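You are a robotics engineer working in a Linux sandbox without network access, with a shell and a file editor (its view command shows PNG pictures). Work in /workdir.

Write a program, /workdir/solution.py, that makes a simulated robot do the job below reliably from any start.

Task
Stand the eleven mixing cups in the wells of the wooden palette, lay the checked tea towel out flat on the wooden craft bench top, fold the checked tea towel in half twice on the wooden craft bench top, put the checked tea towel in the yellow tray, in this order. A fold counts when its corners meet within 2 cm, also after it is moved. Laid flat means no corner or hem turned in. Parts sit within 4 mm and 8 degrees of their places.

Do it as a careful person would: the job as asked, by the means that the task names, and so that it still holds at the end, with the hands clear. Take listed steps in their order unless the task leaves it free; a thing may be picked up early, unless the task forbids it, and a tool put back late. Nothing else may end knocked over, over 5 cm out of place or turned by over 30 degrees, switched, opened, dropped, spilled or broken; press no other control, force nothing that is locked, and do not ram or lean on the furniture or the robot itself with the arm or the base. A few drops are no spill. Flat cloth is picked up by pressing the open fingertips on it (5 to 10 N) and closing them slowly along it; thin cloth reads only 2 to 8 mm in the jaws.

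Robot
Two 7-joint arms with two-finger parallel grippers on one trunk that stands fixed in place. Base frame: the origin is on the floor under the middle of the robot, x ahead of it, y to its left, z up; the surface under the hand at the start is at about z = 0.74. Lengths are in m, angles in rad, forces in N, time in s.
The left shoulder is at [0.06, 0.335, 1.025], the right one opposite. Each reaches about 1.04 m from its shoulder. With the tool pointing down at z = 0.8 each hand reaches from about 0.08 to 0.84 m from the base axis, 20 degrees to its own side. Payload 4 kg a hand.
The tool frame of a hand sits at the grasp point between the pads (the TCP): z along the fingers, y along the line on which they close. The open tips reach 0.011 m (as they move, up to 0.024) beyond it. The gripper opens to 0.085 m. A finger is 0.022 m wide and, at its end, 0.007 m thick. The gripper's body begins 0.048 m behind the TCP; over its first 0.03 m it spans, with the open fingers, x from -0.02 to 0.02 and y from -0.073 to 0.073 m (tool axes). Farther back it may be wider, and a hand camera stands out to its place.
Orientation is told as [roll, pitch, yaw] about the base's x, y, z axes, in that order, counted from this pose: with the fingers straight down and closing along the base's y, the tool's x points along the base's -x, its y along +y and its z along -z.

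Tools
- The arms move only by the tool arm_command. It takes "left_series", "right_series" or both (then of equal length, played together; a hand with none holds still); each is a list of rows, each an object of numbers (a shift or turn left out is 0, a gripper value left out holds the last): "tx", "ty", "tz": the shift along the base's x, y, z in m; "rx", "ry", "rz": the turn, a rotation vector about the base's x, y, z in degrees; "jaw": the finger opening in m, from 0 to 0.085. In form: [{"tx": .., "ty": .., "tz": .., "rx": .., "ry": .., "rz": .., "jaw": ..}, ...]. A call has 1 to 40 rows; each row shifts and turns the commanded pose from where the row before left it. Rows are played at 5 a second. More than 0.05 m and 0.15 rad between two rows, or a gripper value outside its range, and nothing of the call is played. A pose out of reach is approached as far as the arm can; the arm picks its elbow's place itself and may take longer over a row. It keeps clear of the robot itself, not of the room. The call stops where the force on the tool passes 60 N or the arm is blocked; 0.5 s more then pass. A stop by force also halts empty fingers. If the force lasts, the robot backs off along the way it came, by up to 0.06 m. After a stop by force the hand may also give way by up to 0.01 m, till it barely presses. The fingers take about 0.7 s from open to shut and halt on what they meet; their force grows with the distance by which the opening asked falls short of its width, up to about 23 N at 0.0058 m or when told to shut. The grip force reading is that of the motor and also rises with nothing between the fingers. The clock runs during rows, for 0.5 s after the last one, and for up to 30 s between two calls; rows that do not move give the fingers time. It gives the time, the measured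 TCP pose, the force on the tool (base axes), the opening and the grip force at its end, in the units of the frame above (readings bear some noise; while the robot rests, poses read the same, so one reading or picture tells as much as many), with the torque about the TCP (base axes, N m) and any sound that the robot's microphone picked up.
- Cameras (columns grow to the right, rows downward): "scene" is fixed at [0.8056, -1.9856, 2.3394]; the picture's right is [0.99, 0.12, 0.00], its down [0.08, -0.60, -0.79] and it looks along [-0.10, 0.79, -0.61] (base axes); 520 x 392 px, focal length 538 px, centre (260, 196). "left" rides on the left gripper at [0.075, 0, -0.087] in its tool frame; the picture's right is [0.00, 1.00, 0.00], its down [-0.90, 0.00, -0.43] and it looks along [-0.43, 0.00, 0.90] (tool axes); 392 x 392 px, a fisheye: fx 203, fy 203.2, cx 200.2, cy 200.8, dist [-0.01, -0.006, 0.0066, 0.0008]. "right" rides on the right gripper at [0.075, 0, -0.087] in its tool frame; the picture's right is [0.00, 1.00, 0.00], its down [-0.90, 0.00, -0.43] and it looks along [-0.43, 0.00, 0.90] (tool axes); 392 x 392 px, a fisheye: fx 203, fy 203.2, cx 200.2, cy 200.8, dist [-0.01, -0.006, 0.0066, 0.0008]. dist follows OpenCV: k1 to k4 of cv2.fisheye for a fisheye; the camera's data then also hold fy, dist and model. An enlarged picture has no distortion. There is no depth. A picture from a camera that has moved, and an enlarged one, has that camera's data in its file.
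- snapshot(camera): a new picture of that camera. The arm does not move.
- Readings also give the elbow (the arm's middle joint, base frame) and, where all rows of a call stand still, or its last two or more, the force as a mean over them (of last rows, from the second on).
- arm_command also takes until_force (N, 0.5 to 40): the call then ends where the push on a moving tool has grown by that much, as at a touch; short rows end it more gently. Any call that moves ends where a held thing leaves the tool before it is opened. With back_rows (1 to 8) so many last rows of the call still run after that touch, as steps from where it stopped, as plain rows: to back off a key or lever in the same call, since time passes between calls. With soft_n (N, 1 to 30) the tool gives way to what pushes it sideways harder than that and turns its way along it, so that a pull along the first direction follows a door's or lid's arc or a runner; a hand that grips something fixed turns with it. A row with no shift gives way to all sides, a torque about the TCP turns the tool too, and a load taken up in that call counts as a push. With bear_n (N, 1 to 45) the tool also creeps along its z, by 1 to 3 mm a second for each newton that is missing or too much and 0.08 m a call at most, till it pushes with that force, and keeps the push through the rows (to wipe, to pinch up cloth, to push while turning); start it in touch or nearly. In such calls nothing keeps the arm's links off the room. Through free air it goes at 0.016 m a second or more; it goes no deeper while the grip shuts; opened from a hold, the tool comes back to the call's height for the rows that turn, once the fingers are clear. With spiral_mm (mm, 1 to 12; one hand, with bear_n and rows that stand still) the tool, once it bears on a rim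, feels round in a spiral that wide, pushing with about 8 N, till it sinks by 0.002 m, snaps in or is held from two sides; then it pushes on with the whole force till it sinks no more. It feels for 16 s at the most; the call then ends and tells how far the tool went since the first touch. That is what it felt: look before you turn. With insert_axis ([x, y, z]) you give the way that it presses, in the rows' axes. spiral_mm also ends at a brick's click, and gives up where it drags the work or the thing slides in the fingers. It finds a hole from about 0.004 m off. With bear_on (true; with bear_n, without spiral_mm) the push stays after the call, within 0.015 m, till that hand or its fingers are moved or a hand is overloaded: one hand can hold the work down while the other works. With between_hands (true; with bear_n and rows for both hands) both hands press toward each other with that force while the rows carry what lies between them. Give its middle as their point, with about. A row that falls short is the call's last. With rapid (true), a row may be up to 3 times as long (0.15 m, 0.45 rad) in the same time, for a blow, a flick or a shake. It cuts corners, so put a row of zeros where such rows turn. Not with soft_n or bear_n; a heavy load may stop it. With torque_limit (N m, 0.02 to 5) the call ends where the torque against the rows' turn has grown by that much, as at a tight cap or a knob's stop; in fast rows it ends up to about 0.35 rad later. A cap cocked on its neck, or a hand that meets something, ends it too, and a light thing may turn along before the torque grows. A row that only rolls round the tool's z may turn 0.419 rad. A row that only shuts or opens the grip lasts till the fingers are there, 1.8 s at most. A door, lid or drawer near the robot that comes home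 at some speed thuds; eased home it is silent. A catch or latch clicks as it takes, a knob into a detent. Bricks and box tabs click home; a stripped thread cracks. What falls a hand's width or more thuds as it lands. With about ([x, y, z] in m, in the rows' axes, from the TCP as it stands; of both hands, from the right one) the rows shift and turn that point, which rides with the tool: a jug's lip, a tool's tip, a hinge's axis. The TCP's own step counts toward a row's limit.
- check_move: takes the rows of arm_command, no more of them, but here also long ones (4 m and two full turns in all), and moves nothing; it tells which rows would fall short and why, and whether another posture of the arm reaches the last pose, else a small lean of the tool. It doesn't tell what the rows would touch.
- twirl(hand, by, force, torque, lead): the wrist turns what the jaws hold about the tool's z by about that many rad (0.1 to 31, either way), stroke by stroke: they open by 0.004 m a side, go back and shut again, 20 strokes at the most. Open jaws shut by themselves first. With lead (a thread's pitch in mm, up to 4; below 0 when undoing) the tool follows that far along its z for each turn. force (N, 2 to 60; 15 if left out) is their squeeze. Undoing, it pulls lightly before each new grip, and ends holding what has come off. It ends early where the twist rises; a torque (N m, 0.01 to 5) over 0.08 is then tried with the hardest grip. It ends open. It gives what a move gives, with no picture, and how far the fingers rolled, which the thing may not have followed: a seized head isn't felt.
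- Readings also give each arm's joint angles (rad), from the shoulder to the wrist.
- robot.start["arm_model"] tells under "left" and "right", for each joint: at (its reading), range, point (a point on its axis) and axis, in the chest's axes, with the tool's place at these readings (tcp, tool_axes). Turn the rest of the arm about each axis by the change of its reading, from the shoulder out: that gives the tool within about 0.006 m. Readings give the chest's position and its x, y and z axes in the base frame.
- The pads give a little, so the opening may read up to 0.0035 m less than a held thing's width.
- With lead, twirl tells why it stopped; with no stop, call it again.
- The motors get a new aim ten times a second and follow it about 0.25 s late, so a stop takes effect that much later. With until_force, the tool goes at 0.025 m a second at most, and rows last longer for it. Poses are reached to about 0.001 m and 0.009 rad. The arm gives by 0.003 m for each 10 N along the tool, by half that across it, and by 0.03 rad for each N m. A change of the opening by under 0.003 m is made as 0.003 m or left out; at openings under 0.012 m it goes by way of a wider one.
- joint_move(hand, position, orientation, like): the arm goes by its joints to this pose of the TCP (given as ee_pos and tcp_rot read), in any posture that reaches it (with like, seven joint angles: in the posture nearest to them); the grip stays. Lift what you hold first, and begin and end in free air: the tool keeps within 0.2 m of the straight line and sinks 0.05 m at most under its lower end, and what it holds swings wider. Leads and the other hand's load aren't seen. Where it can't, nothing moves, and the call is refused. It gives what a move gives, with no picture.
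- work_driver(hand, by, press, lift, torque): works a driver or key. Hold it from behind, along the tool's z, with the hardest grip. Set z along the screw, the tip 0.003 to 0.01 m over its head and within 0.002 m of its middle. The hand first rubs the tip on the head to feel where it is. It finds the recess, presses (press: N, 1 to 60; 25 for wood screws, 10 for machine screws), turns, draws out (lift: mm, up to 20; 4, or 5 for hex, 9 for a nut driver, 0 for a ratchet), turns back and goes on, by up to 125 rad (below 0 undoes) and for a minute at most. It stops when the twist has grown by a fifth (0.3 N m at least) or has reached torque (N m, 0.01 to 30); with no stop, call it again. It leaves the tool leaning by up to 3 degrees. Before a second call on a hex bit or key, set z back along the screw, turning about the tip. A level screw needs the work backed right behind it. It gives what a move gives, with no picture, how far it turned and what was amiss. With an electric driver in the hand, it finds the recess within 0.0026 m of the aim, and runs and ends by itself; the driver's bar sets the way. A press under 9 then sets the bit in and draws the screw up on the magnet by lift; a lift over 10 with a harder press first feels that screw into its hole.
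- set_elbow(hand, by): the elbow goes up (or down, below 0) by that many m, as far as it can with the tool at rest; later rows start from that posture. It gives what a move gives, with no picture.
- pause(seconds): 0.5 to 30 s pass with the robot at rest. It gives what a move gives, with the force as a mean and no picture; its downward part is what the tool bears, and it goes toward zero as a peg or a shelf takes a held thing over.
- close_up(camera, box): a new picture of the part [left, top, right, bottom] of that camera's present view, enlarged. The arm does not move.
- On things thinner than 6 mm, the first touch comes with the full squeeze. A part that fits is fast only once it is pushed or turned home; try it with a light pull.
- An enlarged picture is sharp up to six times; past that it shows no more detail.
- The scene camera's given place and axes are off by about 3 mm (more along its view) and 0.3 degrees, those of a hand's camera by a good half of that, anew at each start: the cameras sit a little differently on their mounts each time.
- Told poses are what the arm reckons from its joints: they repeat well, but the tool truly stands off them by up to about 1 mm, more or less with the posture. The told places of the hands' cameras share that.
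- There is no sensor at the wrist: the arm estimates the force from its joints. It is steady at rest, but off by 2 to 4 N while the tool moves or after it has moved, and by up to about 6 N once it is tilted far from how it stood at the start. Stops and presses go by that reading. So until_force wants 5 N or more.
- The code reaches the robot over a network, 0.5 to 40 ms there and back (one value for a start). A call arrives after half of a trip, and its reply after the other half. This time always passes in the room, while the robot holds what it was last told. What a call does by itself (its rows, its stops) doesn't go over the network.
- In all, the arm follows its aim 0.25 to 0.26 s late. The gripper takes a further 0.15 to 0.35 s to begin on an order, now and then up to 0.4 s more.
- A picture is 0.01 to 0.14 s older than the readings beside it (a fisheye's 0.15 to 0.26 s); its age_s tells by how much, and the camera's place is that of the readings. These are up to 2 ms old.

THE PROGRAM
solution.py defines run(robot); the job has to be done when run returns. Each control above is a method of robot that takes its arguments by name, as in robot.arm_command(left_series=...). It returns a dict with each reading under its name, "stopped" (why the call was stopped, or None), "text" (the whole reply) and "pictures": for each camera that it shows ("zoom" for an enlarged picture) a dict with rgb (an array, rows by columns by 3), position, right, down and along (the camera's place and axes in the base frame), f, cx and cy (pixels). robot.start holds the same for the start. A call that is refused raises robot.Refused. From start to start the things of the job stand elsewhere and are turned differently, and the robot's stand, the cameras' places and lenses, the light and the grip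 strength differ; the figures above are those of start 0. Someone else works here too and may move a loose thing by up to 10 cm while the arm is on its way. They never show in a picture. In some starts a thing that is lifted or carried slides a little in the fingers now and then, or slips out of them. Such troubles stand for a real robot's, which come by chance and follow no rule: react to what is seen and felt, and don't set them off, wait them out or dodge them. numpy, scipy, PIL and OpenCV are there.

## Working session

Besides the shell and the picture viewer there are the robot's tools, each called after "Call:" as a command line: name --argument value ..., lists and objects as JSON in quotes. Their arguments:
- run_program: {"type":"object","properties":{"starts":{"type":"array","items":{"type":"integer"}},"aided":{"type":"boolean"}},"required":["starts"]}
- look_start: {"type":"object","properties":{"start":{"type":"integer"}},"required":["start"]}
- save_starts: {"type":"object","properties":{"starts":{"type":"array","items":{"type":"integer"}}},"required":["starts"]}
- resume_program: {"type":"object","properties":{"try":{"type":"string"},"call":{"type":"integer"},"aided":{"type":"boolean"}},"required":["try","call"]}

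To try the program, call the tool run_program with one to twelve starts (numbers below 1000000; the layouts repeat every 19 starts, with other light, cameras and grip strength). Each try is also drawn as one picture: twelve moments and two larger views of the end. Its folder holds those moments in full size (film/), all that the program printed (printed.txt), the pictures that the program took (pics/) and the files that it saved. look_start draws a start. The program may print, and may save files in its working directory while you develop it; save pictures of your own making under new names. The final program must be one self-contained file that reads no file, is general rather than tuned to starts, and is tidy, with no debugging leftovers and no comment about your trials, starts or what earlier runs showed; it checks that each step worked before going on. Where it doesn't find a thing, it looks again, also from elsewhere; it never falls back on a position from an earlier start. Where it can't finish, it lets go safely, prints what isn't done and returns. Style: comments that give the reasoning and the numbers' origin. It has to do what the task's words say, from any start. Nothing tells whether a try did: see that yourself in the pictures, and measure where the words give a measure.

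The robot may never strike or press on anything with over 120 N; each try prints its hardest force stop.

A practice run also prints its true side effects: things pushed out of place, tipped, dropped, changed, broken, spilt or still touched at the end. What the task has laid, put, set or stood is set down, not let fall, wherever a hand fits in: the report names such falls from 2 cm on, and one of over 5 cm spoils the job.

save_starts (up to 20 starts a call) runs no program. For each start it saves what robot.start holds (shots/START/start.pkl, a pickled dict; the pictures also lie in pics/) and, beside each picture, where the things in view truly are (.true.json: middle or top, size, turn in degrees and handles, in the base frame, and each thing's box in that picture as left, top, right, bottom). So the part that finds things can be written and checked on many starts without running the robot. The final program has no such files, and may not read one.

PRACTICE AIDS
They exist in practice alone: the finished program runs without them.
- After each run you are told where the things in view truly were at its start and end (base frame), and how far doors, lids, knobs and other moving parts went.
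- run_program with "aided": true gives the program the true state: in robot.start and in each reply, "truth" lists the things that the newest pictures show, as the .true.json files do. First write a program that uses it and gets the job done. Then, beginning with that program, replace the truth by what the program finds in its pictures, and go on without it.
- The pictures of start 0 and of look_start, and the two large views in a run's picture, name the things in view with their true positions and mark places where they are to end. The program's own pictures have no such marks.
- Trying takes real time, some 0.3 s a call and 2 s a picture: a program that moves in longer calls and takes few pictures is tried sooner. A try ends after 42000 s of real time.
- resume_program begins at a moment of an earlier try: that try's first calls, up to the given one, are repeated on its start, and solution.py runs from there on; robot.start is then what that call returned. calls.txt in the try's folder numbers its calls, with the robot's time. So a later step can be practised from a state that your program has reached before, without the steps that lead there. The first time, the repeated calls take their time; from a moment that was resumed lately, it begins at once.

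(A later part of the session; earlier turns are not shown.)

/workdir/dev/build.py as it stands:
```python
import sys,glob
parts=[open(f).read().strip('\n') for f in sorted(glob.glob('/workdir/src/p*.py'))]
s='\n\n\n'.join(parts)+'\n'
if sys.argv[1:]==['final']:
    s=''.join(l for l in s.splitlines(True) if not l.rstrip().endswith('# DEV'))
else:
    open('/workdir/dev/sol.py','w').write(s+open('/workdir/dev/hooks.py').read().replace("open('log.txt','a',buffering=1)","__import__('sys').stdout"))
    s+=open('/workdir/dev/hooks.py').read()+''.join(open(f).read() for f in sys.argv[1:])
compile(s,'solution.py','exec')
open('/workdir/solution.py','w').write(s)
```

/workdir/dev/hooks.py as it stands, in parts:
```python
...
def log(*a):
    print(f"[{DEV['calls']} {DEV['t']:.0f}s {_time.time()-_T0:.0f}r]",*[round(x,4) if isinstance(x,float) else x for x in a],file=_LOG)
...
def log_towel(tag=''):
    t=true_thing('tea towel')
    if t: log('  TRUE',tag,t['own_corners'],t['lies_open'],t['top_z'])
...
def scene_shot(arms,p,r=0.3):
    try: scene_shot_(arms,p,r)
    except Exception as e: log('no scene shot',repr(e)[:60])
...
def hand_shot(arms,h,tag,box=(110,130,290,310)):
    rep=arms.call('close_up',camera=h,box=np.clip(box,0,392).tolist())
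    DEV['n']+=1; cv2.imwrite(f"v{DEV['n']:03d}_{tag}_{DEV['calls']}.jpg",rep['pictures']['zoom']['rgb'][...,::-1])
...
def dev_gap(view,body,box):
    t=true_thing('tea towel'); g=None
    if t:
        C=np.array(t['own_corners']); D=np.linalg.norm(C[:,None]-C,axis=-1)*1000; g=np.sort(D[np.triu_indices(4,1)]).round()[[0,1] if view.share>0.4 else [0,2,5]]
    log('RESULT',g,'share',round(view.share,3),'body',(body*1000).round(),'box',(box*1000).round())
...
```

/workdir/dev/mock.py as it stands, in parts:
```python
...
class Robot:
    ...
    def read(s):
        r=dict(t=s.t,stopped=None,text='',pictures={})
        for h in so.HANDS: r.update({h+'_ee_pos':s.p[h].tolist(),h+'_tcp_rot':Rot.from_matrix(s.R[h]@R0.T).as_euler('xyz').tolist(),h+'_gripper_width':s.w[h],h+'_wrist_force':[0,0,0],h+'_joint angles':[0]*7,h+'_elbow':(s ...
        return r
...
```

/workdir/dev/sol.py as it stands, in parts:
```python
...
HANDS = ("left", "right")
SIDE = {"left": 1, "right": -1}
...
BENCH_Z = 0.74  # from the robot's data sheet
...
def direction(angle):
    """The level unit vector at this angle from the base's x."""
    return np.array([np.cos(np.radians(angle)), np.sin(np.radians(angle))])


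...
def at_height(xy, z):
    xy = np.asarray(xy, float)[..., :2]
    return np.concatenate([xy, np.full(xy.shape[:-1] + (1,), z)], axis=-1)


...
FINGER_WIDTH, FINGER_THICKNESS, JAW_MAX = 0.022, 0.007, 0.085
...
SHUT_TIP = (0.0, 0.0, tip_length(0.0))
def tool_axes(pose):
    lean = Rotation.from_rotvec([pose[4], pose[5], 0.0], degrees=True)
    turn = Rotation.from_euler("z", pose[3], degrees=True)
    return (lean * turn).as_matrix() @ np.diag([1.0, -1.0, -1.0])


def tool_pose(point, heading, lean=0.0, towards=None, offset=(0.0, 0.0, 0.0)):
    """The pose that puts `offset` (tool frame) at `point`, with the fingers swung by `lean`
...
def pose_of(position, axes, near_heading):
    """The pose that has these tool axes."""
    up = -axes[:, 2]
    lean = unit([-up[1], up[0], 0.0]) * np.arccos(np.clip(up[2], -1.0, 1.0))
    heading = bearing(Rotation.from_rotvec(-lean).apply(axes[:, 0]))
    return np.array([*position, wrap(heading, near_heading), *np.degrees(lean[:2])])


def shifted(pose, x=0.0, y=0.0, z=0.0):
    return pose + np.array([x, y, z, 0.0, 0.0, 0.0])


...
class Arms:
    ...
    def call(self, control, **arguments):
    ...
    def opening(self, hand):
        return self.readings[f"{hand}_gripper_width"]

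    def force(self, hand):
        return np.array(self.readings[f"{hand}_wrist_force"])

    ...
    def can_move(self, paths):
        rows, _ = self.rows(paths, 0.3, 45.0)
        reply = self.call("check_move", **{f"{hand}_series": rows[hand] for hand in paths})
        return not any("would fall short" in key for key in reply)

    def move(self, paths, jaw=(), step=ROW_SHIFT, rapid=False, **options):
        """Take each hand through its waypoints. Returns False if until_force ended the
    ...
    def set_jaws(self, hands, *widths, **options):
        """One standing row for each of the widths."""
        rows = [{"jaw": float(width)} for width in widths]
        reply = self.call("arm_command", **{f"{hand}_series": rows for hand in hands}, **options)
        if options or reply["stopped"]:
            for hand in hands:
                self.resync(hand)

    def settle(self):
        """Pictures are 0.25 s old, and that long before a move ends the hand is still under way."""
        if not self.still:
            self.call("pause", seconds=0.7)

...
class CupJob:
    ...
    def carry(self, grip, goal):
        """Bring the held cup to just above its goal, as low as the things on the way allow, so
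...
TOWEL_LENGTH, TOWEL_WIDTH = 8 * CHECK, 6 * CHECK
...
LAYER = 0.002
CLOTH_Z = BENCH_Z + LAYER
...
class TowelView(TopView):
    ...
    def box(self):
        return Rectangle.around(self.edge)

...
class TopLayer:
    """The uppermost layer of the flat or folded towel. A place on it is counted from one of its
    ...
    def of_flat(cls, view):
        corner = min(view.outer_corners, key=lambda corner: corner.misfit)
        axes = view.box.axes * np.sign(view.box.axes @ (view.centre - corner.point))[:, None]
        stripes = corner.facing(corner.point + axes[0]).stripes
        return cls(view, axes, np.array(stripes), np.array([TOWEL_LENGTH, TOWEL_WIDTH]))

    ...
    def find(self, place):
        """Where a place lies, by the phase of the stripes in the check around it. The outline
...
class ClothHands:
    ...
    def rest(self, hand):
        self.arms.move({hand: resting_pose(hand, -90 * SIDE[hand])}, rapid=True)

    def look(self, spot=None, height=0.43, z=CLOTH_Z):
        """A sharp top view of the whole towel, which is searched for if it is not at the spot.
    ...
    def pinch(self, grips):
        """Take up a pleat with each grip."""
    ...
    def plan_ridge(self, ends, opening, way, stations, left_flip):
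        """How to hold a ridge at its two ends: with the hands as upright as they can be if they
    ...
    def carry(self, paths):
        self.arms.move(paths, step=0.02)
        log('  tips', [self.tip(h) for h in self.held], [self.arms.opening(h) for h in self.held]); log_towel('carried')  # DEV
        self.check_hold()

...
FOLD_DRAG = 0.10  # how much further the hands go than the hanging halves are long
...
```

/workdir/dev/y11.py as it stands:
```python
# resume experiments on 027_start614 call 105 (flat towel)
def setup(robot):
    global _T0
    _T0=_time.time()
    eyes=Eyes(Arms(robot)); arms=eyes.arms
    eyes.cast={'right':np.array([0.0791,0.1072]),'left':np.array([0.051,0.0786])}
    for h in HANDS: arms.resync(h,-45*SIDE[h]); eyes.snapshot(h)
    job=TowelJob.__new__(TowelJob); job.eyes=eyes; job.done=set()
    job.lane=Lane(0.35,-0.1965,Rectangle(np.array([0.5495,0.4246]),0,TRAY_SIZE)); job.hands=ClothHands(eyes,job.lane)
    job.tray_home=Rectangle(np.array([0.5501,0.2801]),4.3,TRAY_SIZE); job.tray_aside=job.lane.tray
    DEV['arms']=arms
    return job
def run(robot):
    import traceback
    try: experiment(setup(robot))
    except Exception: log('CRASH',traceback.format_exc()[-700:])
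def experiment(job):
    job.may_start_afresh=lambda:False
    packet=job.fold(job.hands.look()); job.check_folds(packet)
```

View /workdir/view/m.jpg

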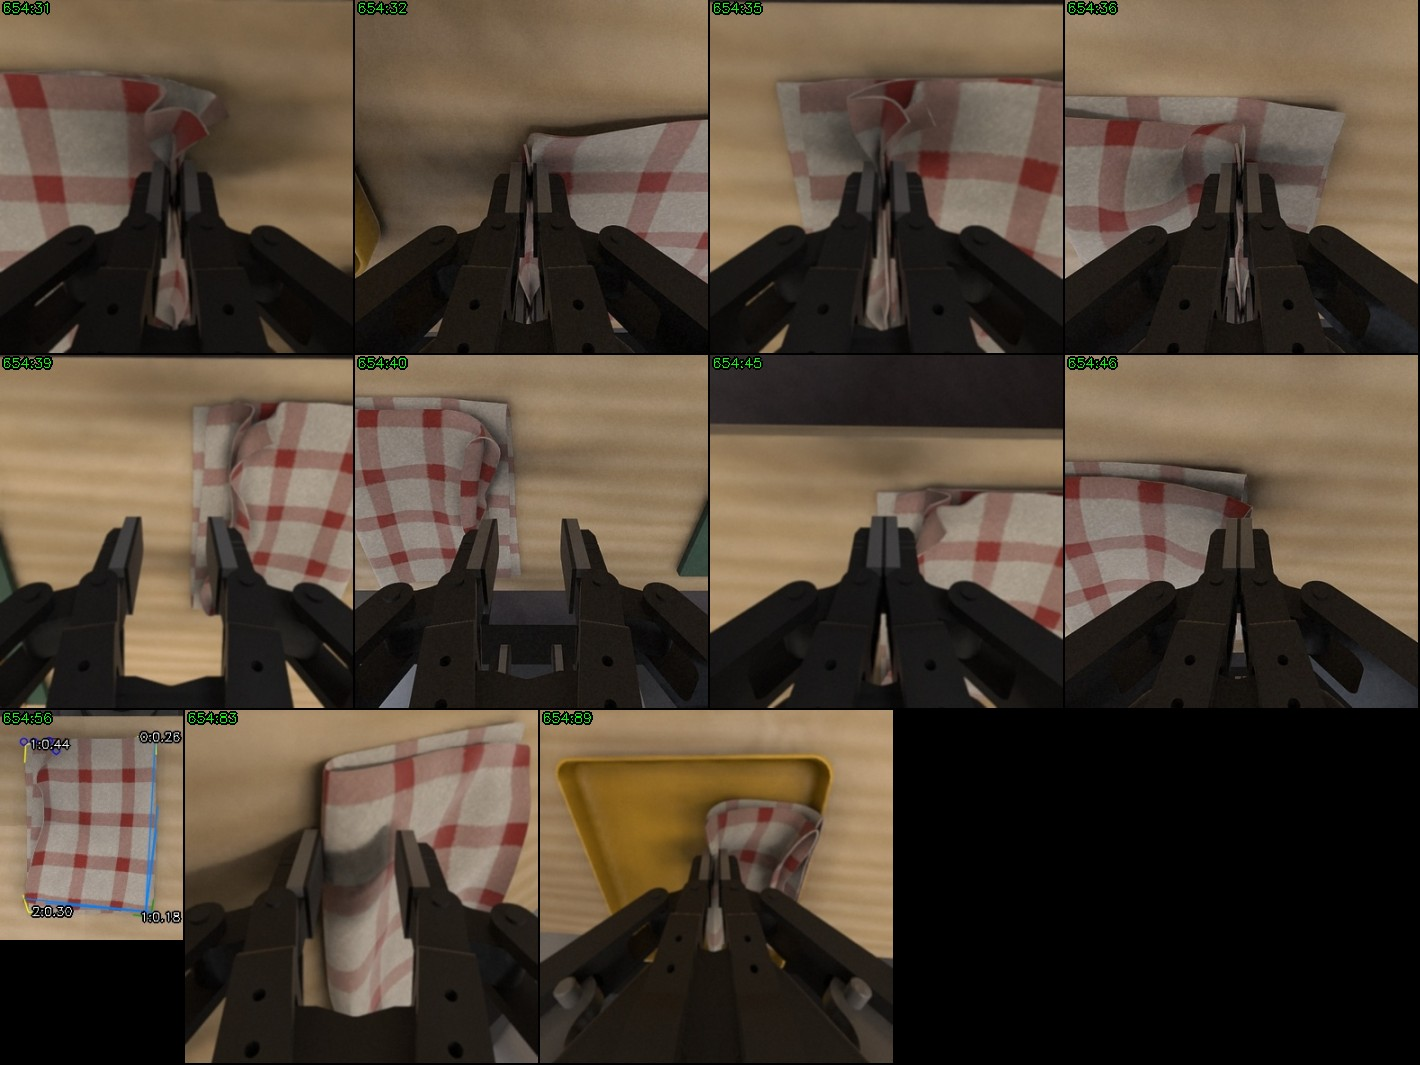

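```bash
cd /workdir && cp src_bak9/p6* src_bak9/p7* src_bak9/p8* src_bak9/p9* src/
python3 - <<'E'
s=open('/workdir/dev/y11.py').read()
s=s[:s.index('def experiment')]
open('/workdir/dev/y11.py','w').write(s)
E
cat > dev/e14.py <<'E'
def book_pose(ridge, grip, tip, spin, tilt):
    """tilt: fingers towards the inside of the book"""
    side = SIDE[grip.hand]
    crest = direction(-side * (90 + spin))
    turn = Rotation.from_euler("z", ridge.turn - side * spin, degrees=True)
    roll = Rotation.from_rotvec(at_height(side * tilt * crest, 0), degrees=True)
    axes = (roll * turn).as_matrix() @ tool_axes(tool_pose(np.zeros(3), grip.heading, grip.lean))
    tip = np.asarray(tip) + [0, 0, BENCH_Z + FINGER_WIDTH / 2 * abs(axes[2, 0])]
    return pose_of(tip - axes @ SHUT_TIP, axes, grip.heading + ridge.turn - side * spin)
def book(ridge, x, y, z, gap, psi, spin, tilts):
    """x, y, z of the left (leading) tip"""
    tips = dict(left=(x, y, z), right=(x, y - gap * direction(psi)[0], z + gap * direction(psi)[1]))
    return {g.hand: book_pose(ridge, g, tips[g.hand], spin, t) for g, t in zip(ridge.grips, tilts)}
def series(ridge, stations):
    P = [book(ridge, *s) for s in stations]
    return {h: [p[h] for p in P] for h in HANDS}
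def shots(arms, tag, p):
    arms.settle(); scene_shot(arms, np.array(p), 0.2)
    for h in HANDS: hand_shot(arms, h, tag, (20, 20, 372, 372))
    log_towel(tag)
def fold1(hands, sheet, inset):
    lane = hands.lane
    ends = np.array([sheet.find((TOWEL_LENGTH / 2, across)) for across in (inset, TOWEL_WIDTH - inset)])
    end = np.array([max(lane.edge_x + 0.02, 0.35) + TOWEL_LENGTH / 2 - 0.012, max(lane.right_y + 0.035 + TOWEL_WIDTH / 2, -0.04)])
    way, tilt = direction(0), 20
    line, hanging = np.mean(ends, axis=0), TOWEL_LENGTH / 2 - 0.016
    start = end - (hanging + FOLD_DRAG) * way
    lifting = [(line + (0.15 + 0.85 * share) * (start - line), hanging + 0.035, share * tilt, share) for share in np.linspace(0, 1, 5)]
    laying = [(point, height, tilt) for point, height in ((start + 0.02 * way, hanging + 0.006), (start + 0.08 * way, hanging - 0.025),
        (end - 0.05 * way, 0.03), (end - 0.03 * way, 0.018), (end, 0.018))]
    ridge = hands.plan_ridge(ends, 0.04, way, lifting + laying)
    hands.pinch(ridge.grips); hands.carry(ridge, lifting); hands.carry(ridge, laying)
    log('RIDGE', ridge.turn, [(g.hand, g.point, g.heading, g.lean) for g in ridge.grips], end)
    return ridge, end
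def close_book(hands, ridge, end, gap=None):
    arms = hands.arms; span = np.linalg.norm(ridge.grips[0].point - ridge.grips[1].point)
    x, y0, H = 0.55, hands.lane.right_y + 0.09, 0.225
    hang = TOWEL_LENGTH / 2 - 0.016
    up = [(end[0] - 0.03, end[1] + span / 2, 0.1, span - 0.002, 0, 0, (0, 0)), (0.47, end[1] + span / 2, H, span - 0.002, 0, 0, (0, 0))]
    arms.move(series(ridge, up), step=0.02); shots(arms, 'hang', (0.47, end[1], 0.86))
    def closing(gap):
        return [(0.47 + (x - 0.47) * t, end[1] + (y0 - end[1]) * t + c / 2, H, c, 0, spin, (tilt, tilt)) for t, c, spin, tilt in
                ((0.3, 0.91 * span, 30, 8), (0.6, 0.66 * span, 60, 18), (0.85, 0.4 * span, 80, 30), (1, gap, 85, 30))]
    def laying(gap):
        ys = y0 + gap / 2; ye = ys + hang + 0.09
        return [(x, y, z, gap, psi, 85, tilts) for y, z, psi, tilts in ((ys + 0.02, hang + 0.006, 25, (35, 25)), (ys + 0.08, hang - 0.03, 45, (42, 18)),
                (ye - 0.05, 0.03, 55, (45, 15)), (ye - 0.025, 0.014, 60, (45, 15)), (ye, 0.012, 60, (45, 15)))]
    for gap in [gap] if gap else (0.038, 0.045, 0.052, 0.06, 0.07, 0.08, 0.09):
        if arms.can_move(series(ridge, closing(gap) + laying(gap))): break
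    log('GAP', gap)
    arms.move(series(ridge, closing(gap)[:2]), step=0.012); shots(arms, 'half', (x, y0, 0.86))
    arms.move(series(ridge, closing(gap)[2:]), step=0.012); shots(arms, 'closed', (x, y0, 0.86))
    log([(hands.tip(h), arms.opening(h), arms.force(h)) for h in HANDS])
    L = laying(gap)
    arms.move(series(ridge, L[:2]), step=0.02); shots(arms, 'touch', (x, y0, 0.82))
    arms.move(series(ridge, L[2:]), step=0.02); shots(arms, 'laid', (x, y0 + 0.18, 0.76))
    log([(hands.tip(h), arms.opening(h), arms.force(h)) for h in HANDS])
    ye = L[-1][1]
    arms.set_jaws(['left'], 0.016)
    arms.move({'left': [shifted(arms.aim['left'], 0, 0.04, 0.02), shifted(arms.aim['left'], 0, 0.14, 0.12)]}, step=0.015)
    shots(arms, 'leftoff', (x, y0 + 0.18, 0.76))
    R = ridge.grips[1]
    arms.move({'right': [book_pose(ridge, R, (x, ye - 0.012, 0.022), 88, -15), book_pose(ridge, R, (x, ye + 0.002, 0.017), 90, -30)]}, step=0.01)
    arms.settle(); arms.call('snapshot', camera='right'); log_towel('down')
    arms.set_jaws(['right'], 0.016)
    arms.move({'right': [shifted(arms.aim['right'], 0, 0.04, 0.025), shifted(arms.aim['right'], 0, 0.05, 0.1)]}, step=0.015)
    hands.held.clear(); hands.rest('left')
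    view = hands.look(np.array([x - 0.03, ye - 0.08]), 0.3, CLOTH_Z + 3 * LAYER)
    dev_gap(view, np.zeros(2), view.box.size - np.zeros(2))
def experiment(job):
    hands = job.hands
    ridge, end = fold1(hands, TopLayer.of_flat(hands.look()), 0.045)
    close_book(hands, ridge, end)
E
python3 dev/build.py dev/y11.py dev/e14.py && sed -n 80,100p dev/mock.py
```

```text
        return dict(stopped=None,truth=s.truth(),pictures={camera:s.render(camera,np.dstack([u/r*np.sin(r),v/r*np.sin(r),np.cos(r)]),f=203,fy=203,cx=200,cy=200,dist=[0,0,0,0],model='fisheye')})
    def close_up(s,camera,box):
        camera=camera.replace('scene','left'); json.dumps(box); assert 0<=min(box) and max(box)<=392; q=(np.array([[box[i],box[j]] for i in(0,2) for j in(1,3)])-200)/203; r=np.linalg.norm(q,axis=1)[:,None]; q=q/r*np.tan(np.minimum(r,1.2))
        f=392/np.ptp(q,axis=0).max(); cx,cy=196-f*(q.max(0)+q.min(0))/2; u,v=np.meshgrid((np.arange(392)-cx)/f,(np.arange(392)-cy)/f)
        return dict(stopped=None,truth=s.truth(),pictures={'zoom':s.render(camera,np.dstack([u,v,u*0+1]),f=f,cx=cx,cy=cy)})
r=Robot()
if MODE=='exp':
    r.stage=3
    for h in so.HANDS: r.joint_move(h,[0.42,0.335*so.SIDE[h],1.08],[0,0,np.pi])
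    r.start=r.read()
so.run(r); print('mock time',r.t); os.system(f'cut -c1-170 log.txt | tail -n {os.environ.get("N",25)}')
```

```bash
cd /workdir; ls; cat dev/e14.py; cat dev/y11.py
```

```text
dev
pics
runs
shots
solution.py
src
src_bak10
src_bak11
src_bak12
src_bak13
src_bak14
src_bak15
src_bak16
src_bak8
src_bak9
start0
view
def book_pose(ridge, grip, tip, spin, tilt):
    """tilt: fingers towards the inside of the book"""
    side = SIDE[grip.hand]
    crest = direction(-side * (90 + spin))
    turn = Rotation.from_euler("z", ridge.turn - side * spin, degrees=True)
    roll = Rotation.from_rotvec(at_height(side * tilt * crest, 0), degrees=True)
    axes = (roll * turn).as_matrix() @ tool_axes(tool_pose(np.zeros(3), grip.heading, grip.lean))
    tip = np.asarray(tip) + [0, 0, BENCH_Z + FINGER_WIDTH / 2 * abs(axes[2, 0])]
    return pose_of(tip - axes @ SHUT_TIP, axes, grip.heading + ridge.turn - side * spin)
def book(ridge, x, y, z, gap, psi, spin, tilts):
    """x, y, z of the left (leading) tip"""
    tips = dict(left=(x, y, z), right=(x, y - gap * direction(psi)[0], z + gap * direction(psi)[1]))
    return {g.hand: book_pose(ridge, g, tips[g.hand], spin, t) for g, t in zip(ridge.grips, tilts)}
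def series(ridge, stations):
    P = [book(ridge, *s) for s in stations]
    return {h: [p[h] for p in P] for h in HANDS}
def shots(arms, tag, p):
    arms.settle(); scene_shot(arms, np.array(p), 0.2)
    for h in HANDS: hand_shot(arms, h, tag, (20, 20, 372, 372))
    log_towel(tag)
def fold1(hands, sheet, inset):
    lane = hands.lane
    ends = np.array([sheet.find((TOWEL_LENGTH / 2, across)) for across in (inset, TOWEL_WIDTH - inset)])
    end = np.array([max(lane.edge_x + 0.02, 0.35) + TOWEL_LENGTH / 2 - 0.012, max(lane.right_y + 0.035 + TOWEL_WIDTH / 2, -0.04)])
    way, tilt = direction(0), 20
    line, hanging = np.mean(ends, axis=0), TOWEL_LENGTH / 2 - 0.016
    start = end - (hanging + FOLD_DRAG) * way
    lifting = [(line + (0.15 + 0.85 * share) * (start - line), hanging + 0.035, share * tilt, share) for share in np.linspace(0, 1, 5)]
    laying = [(point, height, tilt) for point, height in ((start + 0.02 * way, hanging + 0.006), (start + 0.08 * way, hanging - 0.025),
        (end - 0.05 * way, 0.03), (end - 0.03 * way, 0.018), (end, 0.018))]
    ridge = hands.plan_ridge(ends, 0.04, way, lifting + laying)
    hands.pinch(ridge.grips); hands.carry(ridge, lifting); hands.carry(ridge, laying)
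    log('RIDGE', ridge.turn, [(g.hand, g.point, g.heading, g.lean) for g in ridge.grips], end)
    return ridge, end
def close_book(hands, ridge, end, gap=None):
    arms = hands.arms; span = np.linalg.norm(ridge.grips[0].point - ridge.grips[1].point)
    x, y0, H = 0.55, hands.lane.right_y + 0.09, 0.225
    hang = TOWEL_LENGTH / 2 - 0.016
    up = [(end[0] - 0.03, end[1] + span / 2, 0.1, span - 0.002, 0, 0, (0, 0)), (0.47, end[1] + span / 2, H, span - 0.002, 0, 0, (0, 0))]
    arms.move(series(ridge, up), step=0.02); shots(arms, 'hang', (0.47, end[1], 0.86))
    def closing(gap):
        return [(0.47 + (x - 0.47) * t, end[1] + (y0 - end[1]) * t + c / 2, H, c, 0, spin, (tilt, tilt)) for t, c, spin, tilt in
                ((0.3, 0.91 * span, 30, 8), (0.6, 0.66 * span, 60, 18), (0.85, 0.4 * span, 80, 30), (1, gap, 85, 30))]
    def laying(gap):
        ys = y0 + gap / 2; ye = ys + hang + 0.09
        return [(x, y, z, gap, psi, 85, tilts) for y, z, psi, tilts in ((ys + 0.02, hang + 0.006, 25, (35, 25)), (ys + 0.08, hang - 0.03, 45, (42, 18)),
                (ye - 0.05, 0.03, 55, (45, 15)), (ye - 0.025, 0.014, 60, (45, 15)), (ye, 0.012, 60, (45, 15)))]
    for gap in [gap] if gap else (0.038, 0.045, 0.052, 0.06, 0.07, 0.08, 0.09):
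        if arms.can_move(series(ridge, closing(gap) + laying(gap))): break
    log('GAP', gap)
    arms.move(series(ridge, closing(gap)[:2]), step=0.012); shots(arms, 'half', (x, y0, 0.86))
    arms.move(series(ridge, closing(gap)[2:]), step=0.012); shots(arms, 'closed', (x, y0, 0.86))
    log([(hands.tip(h), arms.opening(h), arms.force(h)) for h in HANDS])
    L = laying(gap)
    arms.move(series(ridge, L[:2]), step=0.02); shots(arms, 'touch', (x, y0, 0.82))
    arms.move(series(ridge, L[2:]), step=0.02); shots(arms, 'laid', (x, y0 + 0.18, 0.76))
    log([(hands.tip(h), arms.opening(h), arms.force(h)) for h in HANDS])
    ye = L[-1][1]
    arms.set_jaws(['left'], 0.016)
    arms.move({'left': [shifted(arms.aim['left'], 0, 0.04, 0.02), shifted(arms.aim['left'], 0, 0.14, 0.12)]}, step=0.015)
    shots(arms, 'leftoff', (x, y0 + 0.18, 0.76))
    R = ridge.grips[1]
    arms.move({'right': [book_pose(ridge, R, (x, ye - 0.012, 0.022), 88, -15), book_pose(ridge, R, (x, ye + 0.002, 0.017), 90, -30)]}, step=0.01)
    arms.settle(); arms.call('snapshot', camera='right'); log_towel('down')
    arms.set_jaws(['right'], 0.016)
    arms.move({'right': [shifted(arms.aim['right'], 0, 0.04, 0.025), shifted(arms.aim['right'], 0, 0.05, 0.1)]}, step=0.015)
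    hands.held.clear(); hands.rest('left')
    view = hands.look(np.array([x - 0.03, ye - 0.08]), 0.3, CLOTH_Z + 3 * LAYER)
    dev_gap(view, np.zeros(2), view.box.size - np.zeros(2))
def experiment(job):
    hands = job.hands
    ridge, end = fold1(hands, TopLayer.of_flat(hands.look()), 0.045)
    close_book(hands, ridge, end)
# resume experiments on 027_start614 call 105 (flat towel)
def setup(robot):
    global _T0
    _T0=_time.time()
    eyes=Eyes(Arms(robot)); arms=eyes.arms
    eyes.cast={'right':np.array([0.0791,0.1072]),'left':np.array([0.051,0.0786])}
    for h in HANDS: arms.resync(h,-45*SIDE[h]); eyes.snapshot(h)
    job=TowelJob.__new__(TowelJob); job.eyes=eyes; job.done=set()
    job.lane=Lane(0.35,-0.1965,Rectangle(np.array([0.5495,0.4246]),0,TRAY_SIZE)); job.hands=ClothHands(eyes,job.lane)
    job.tray_home=Rectangle(np.array([0.5501,0.2801]),4.3,TRAY_SIZE); job.tray_aside=job.lane.tray
    DEV['arms']=arms
    return job
def run(robot):
    import traceback
    try: experiment(setup(robot))
    except Exception: log('CRASH',traceback.format_exc()[-700:])
```

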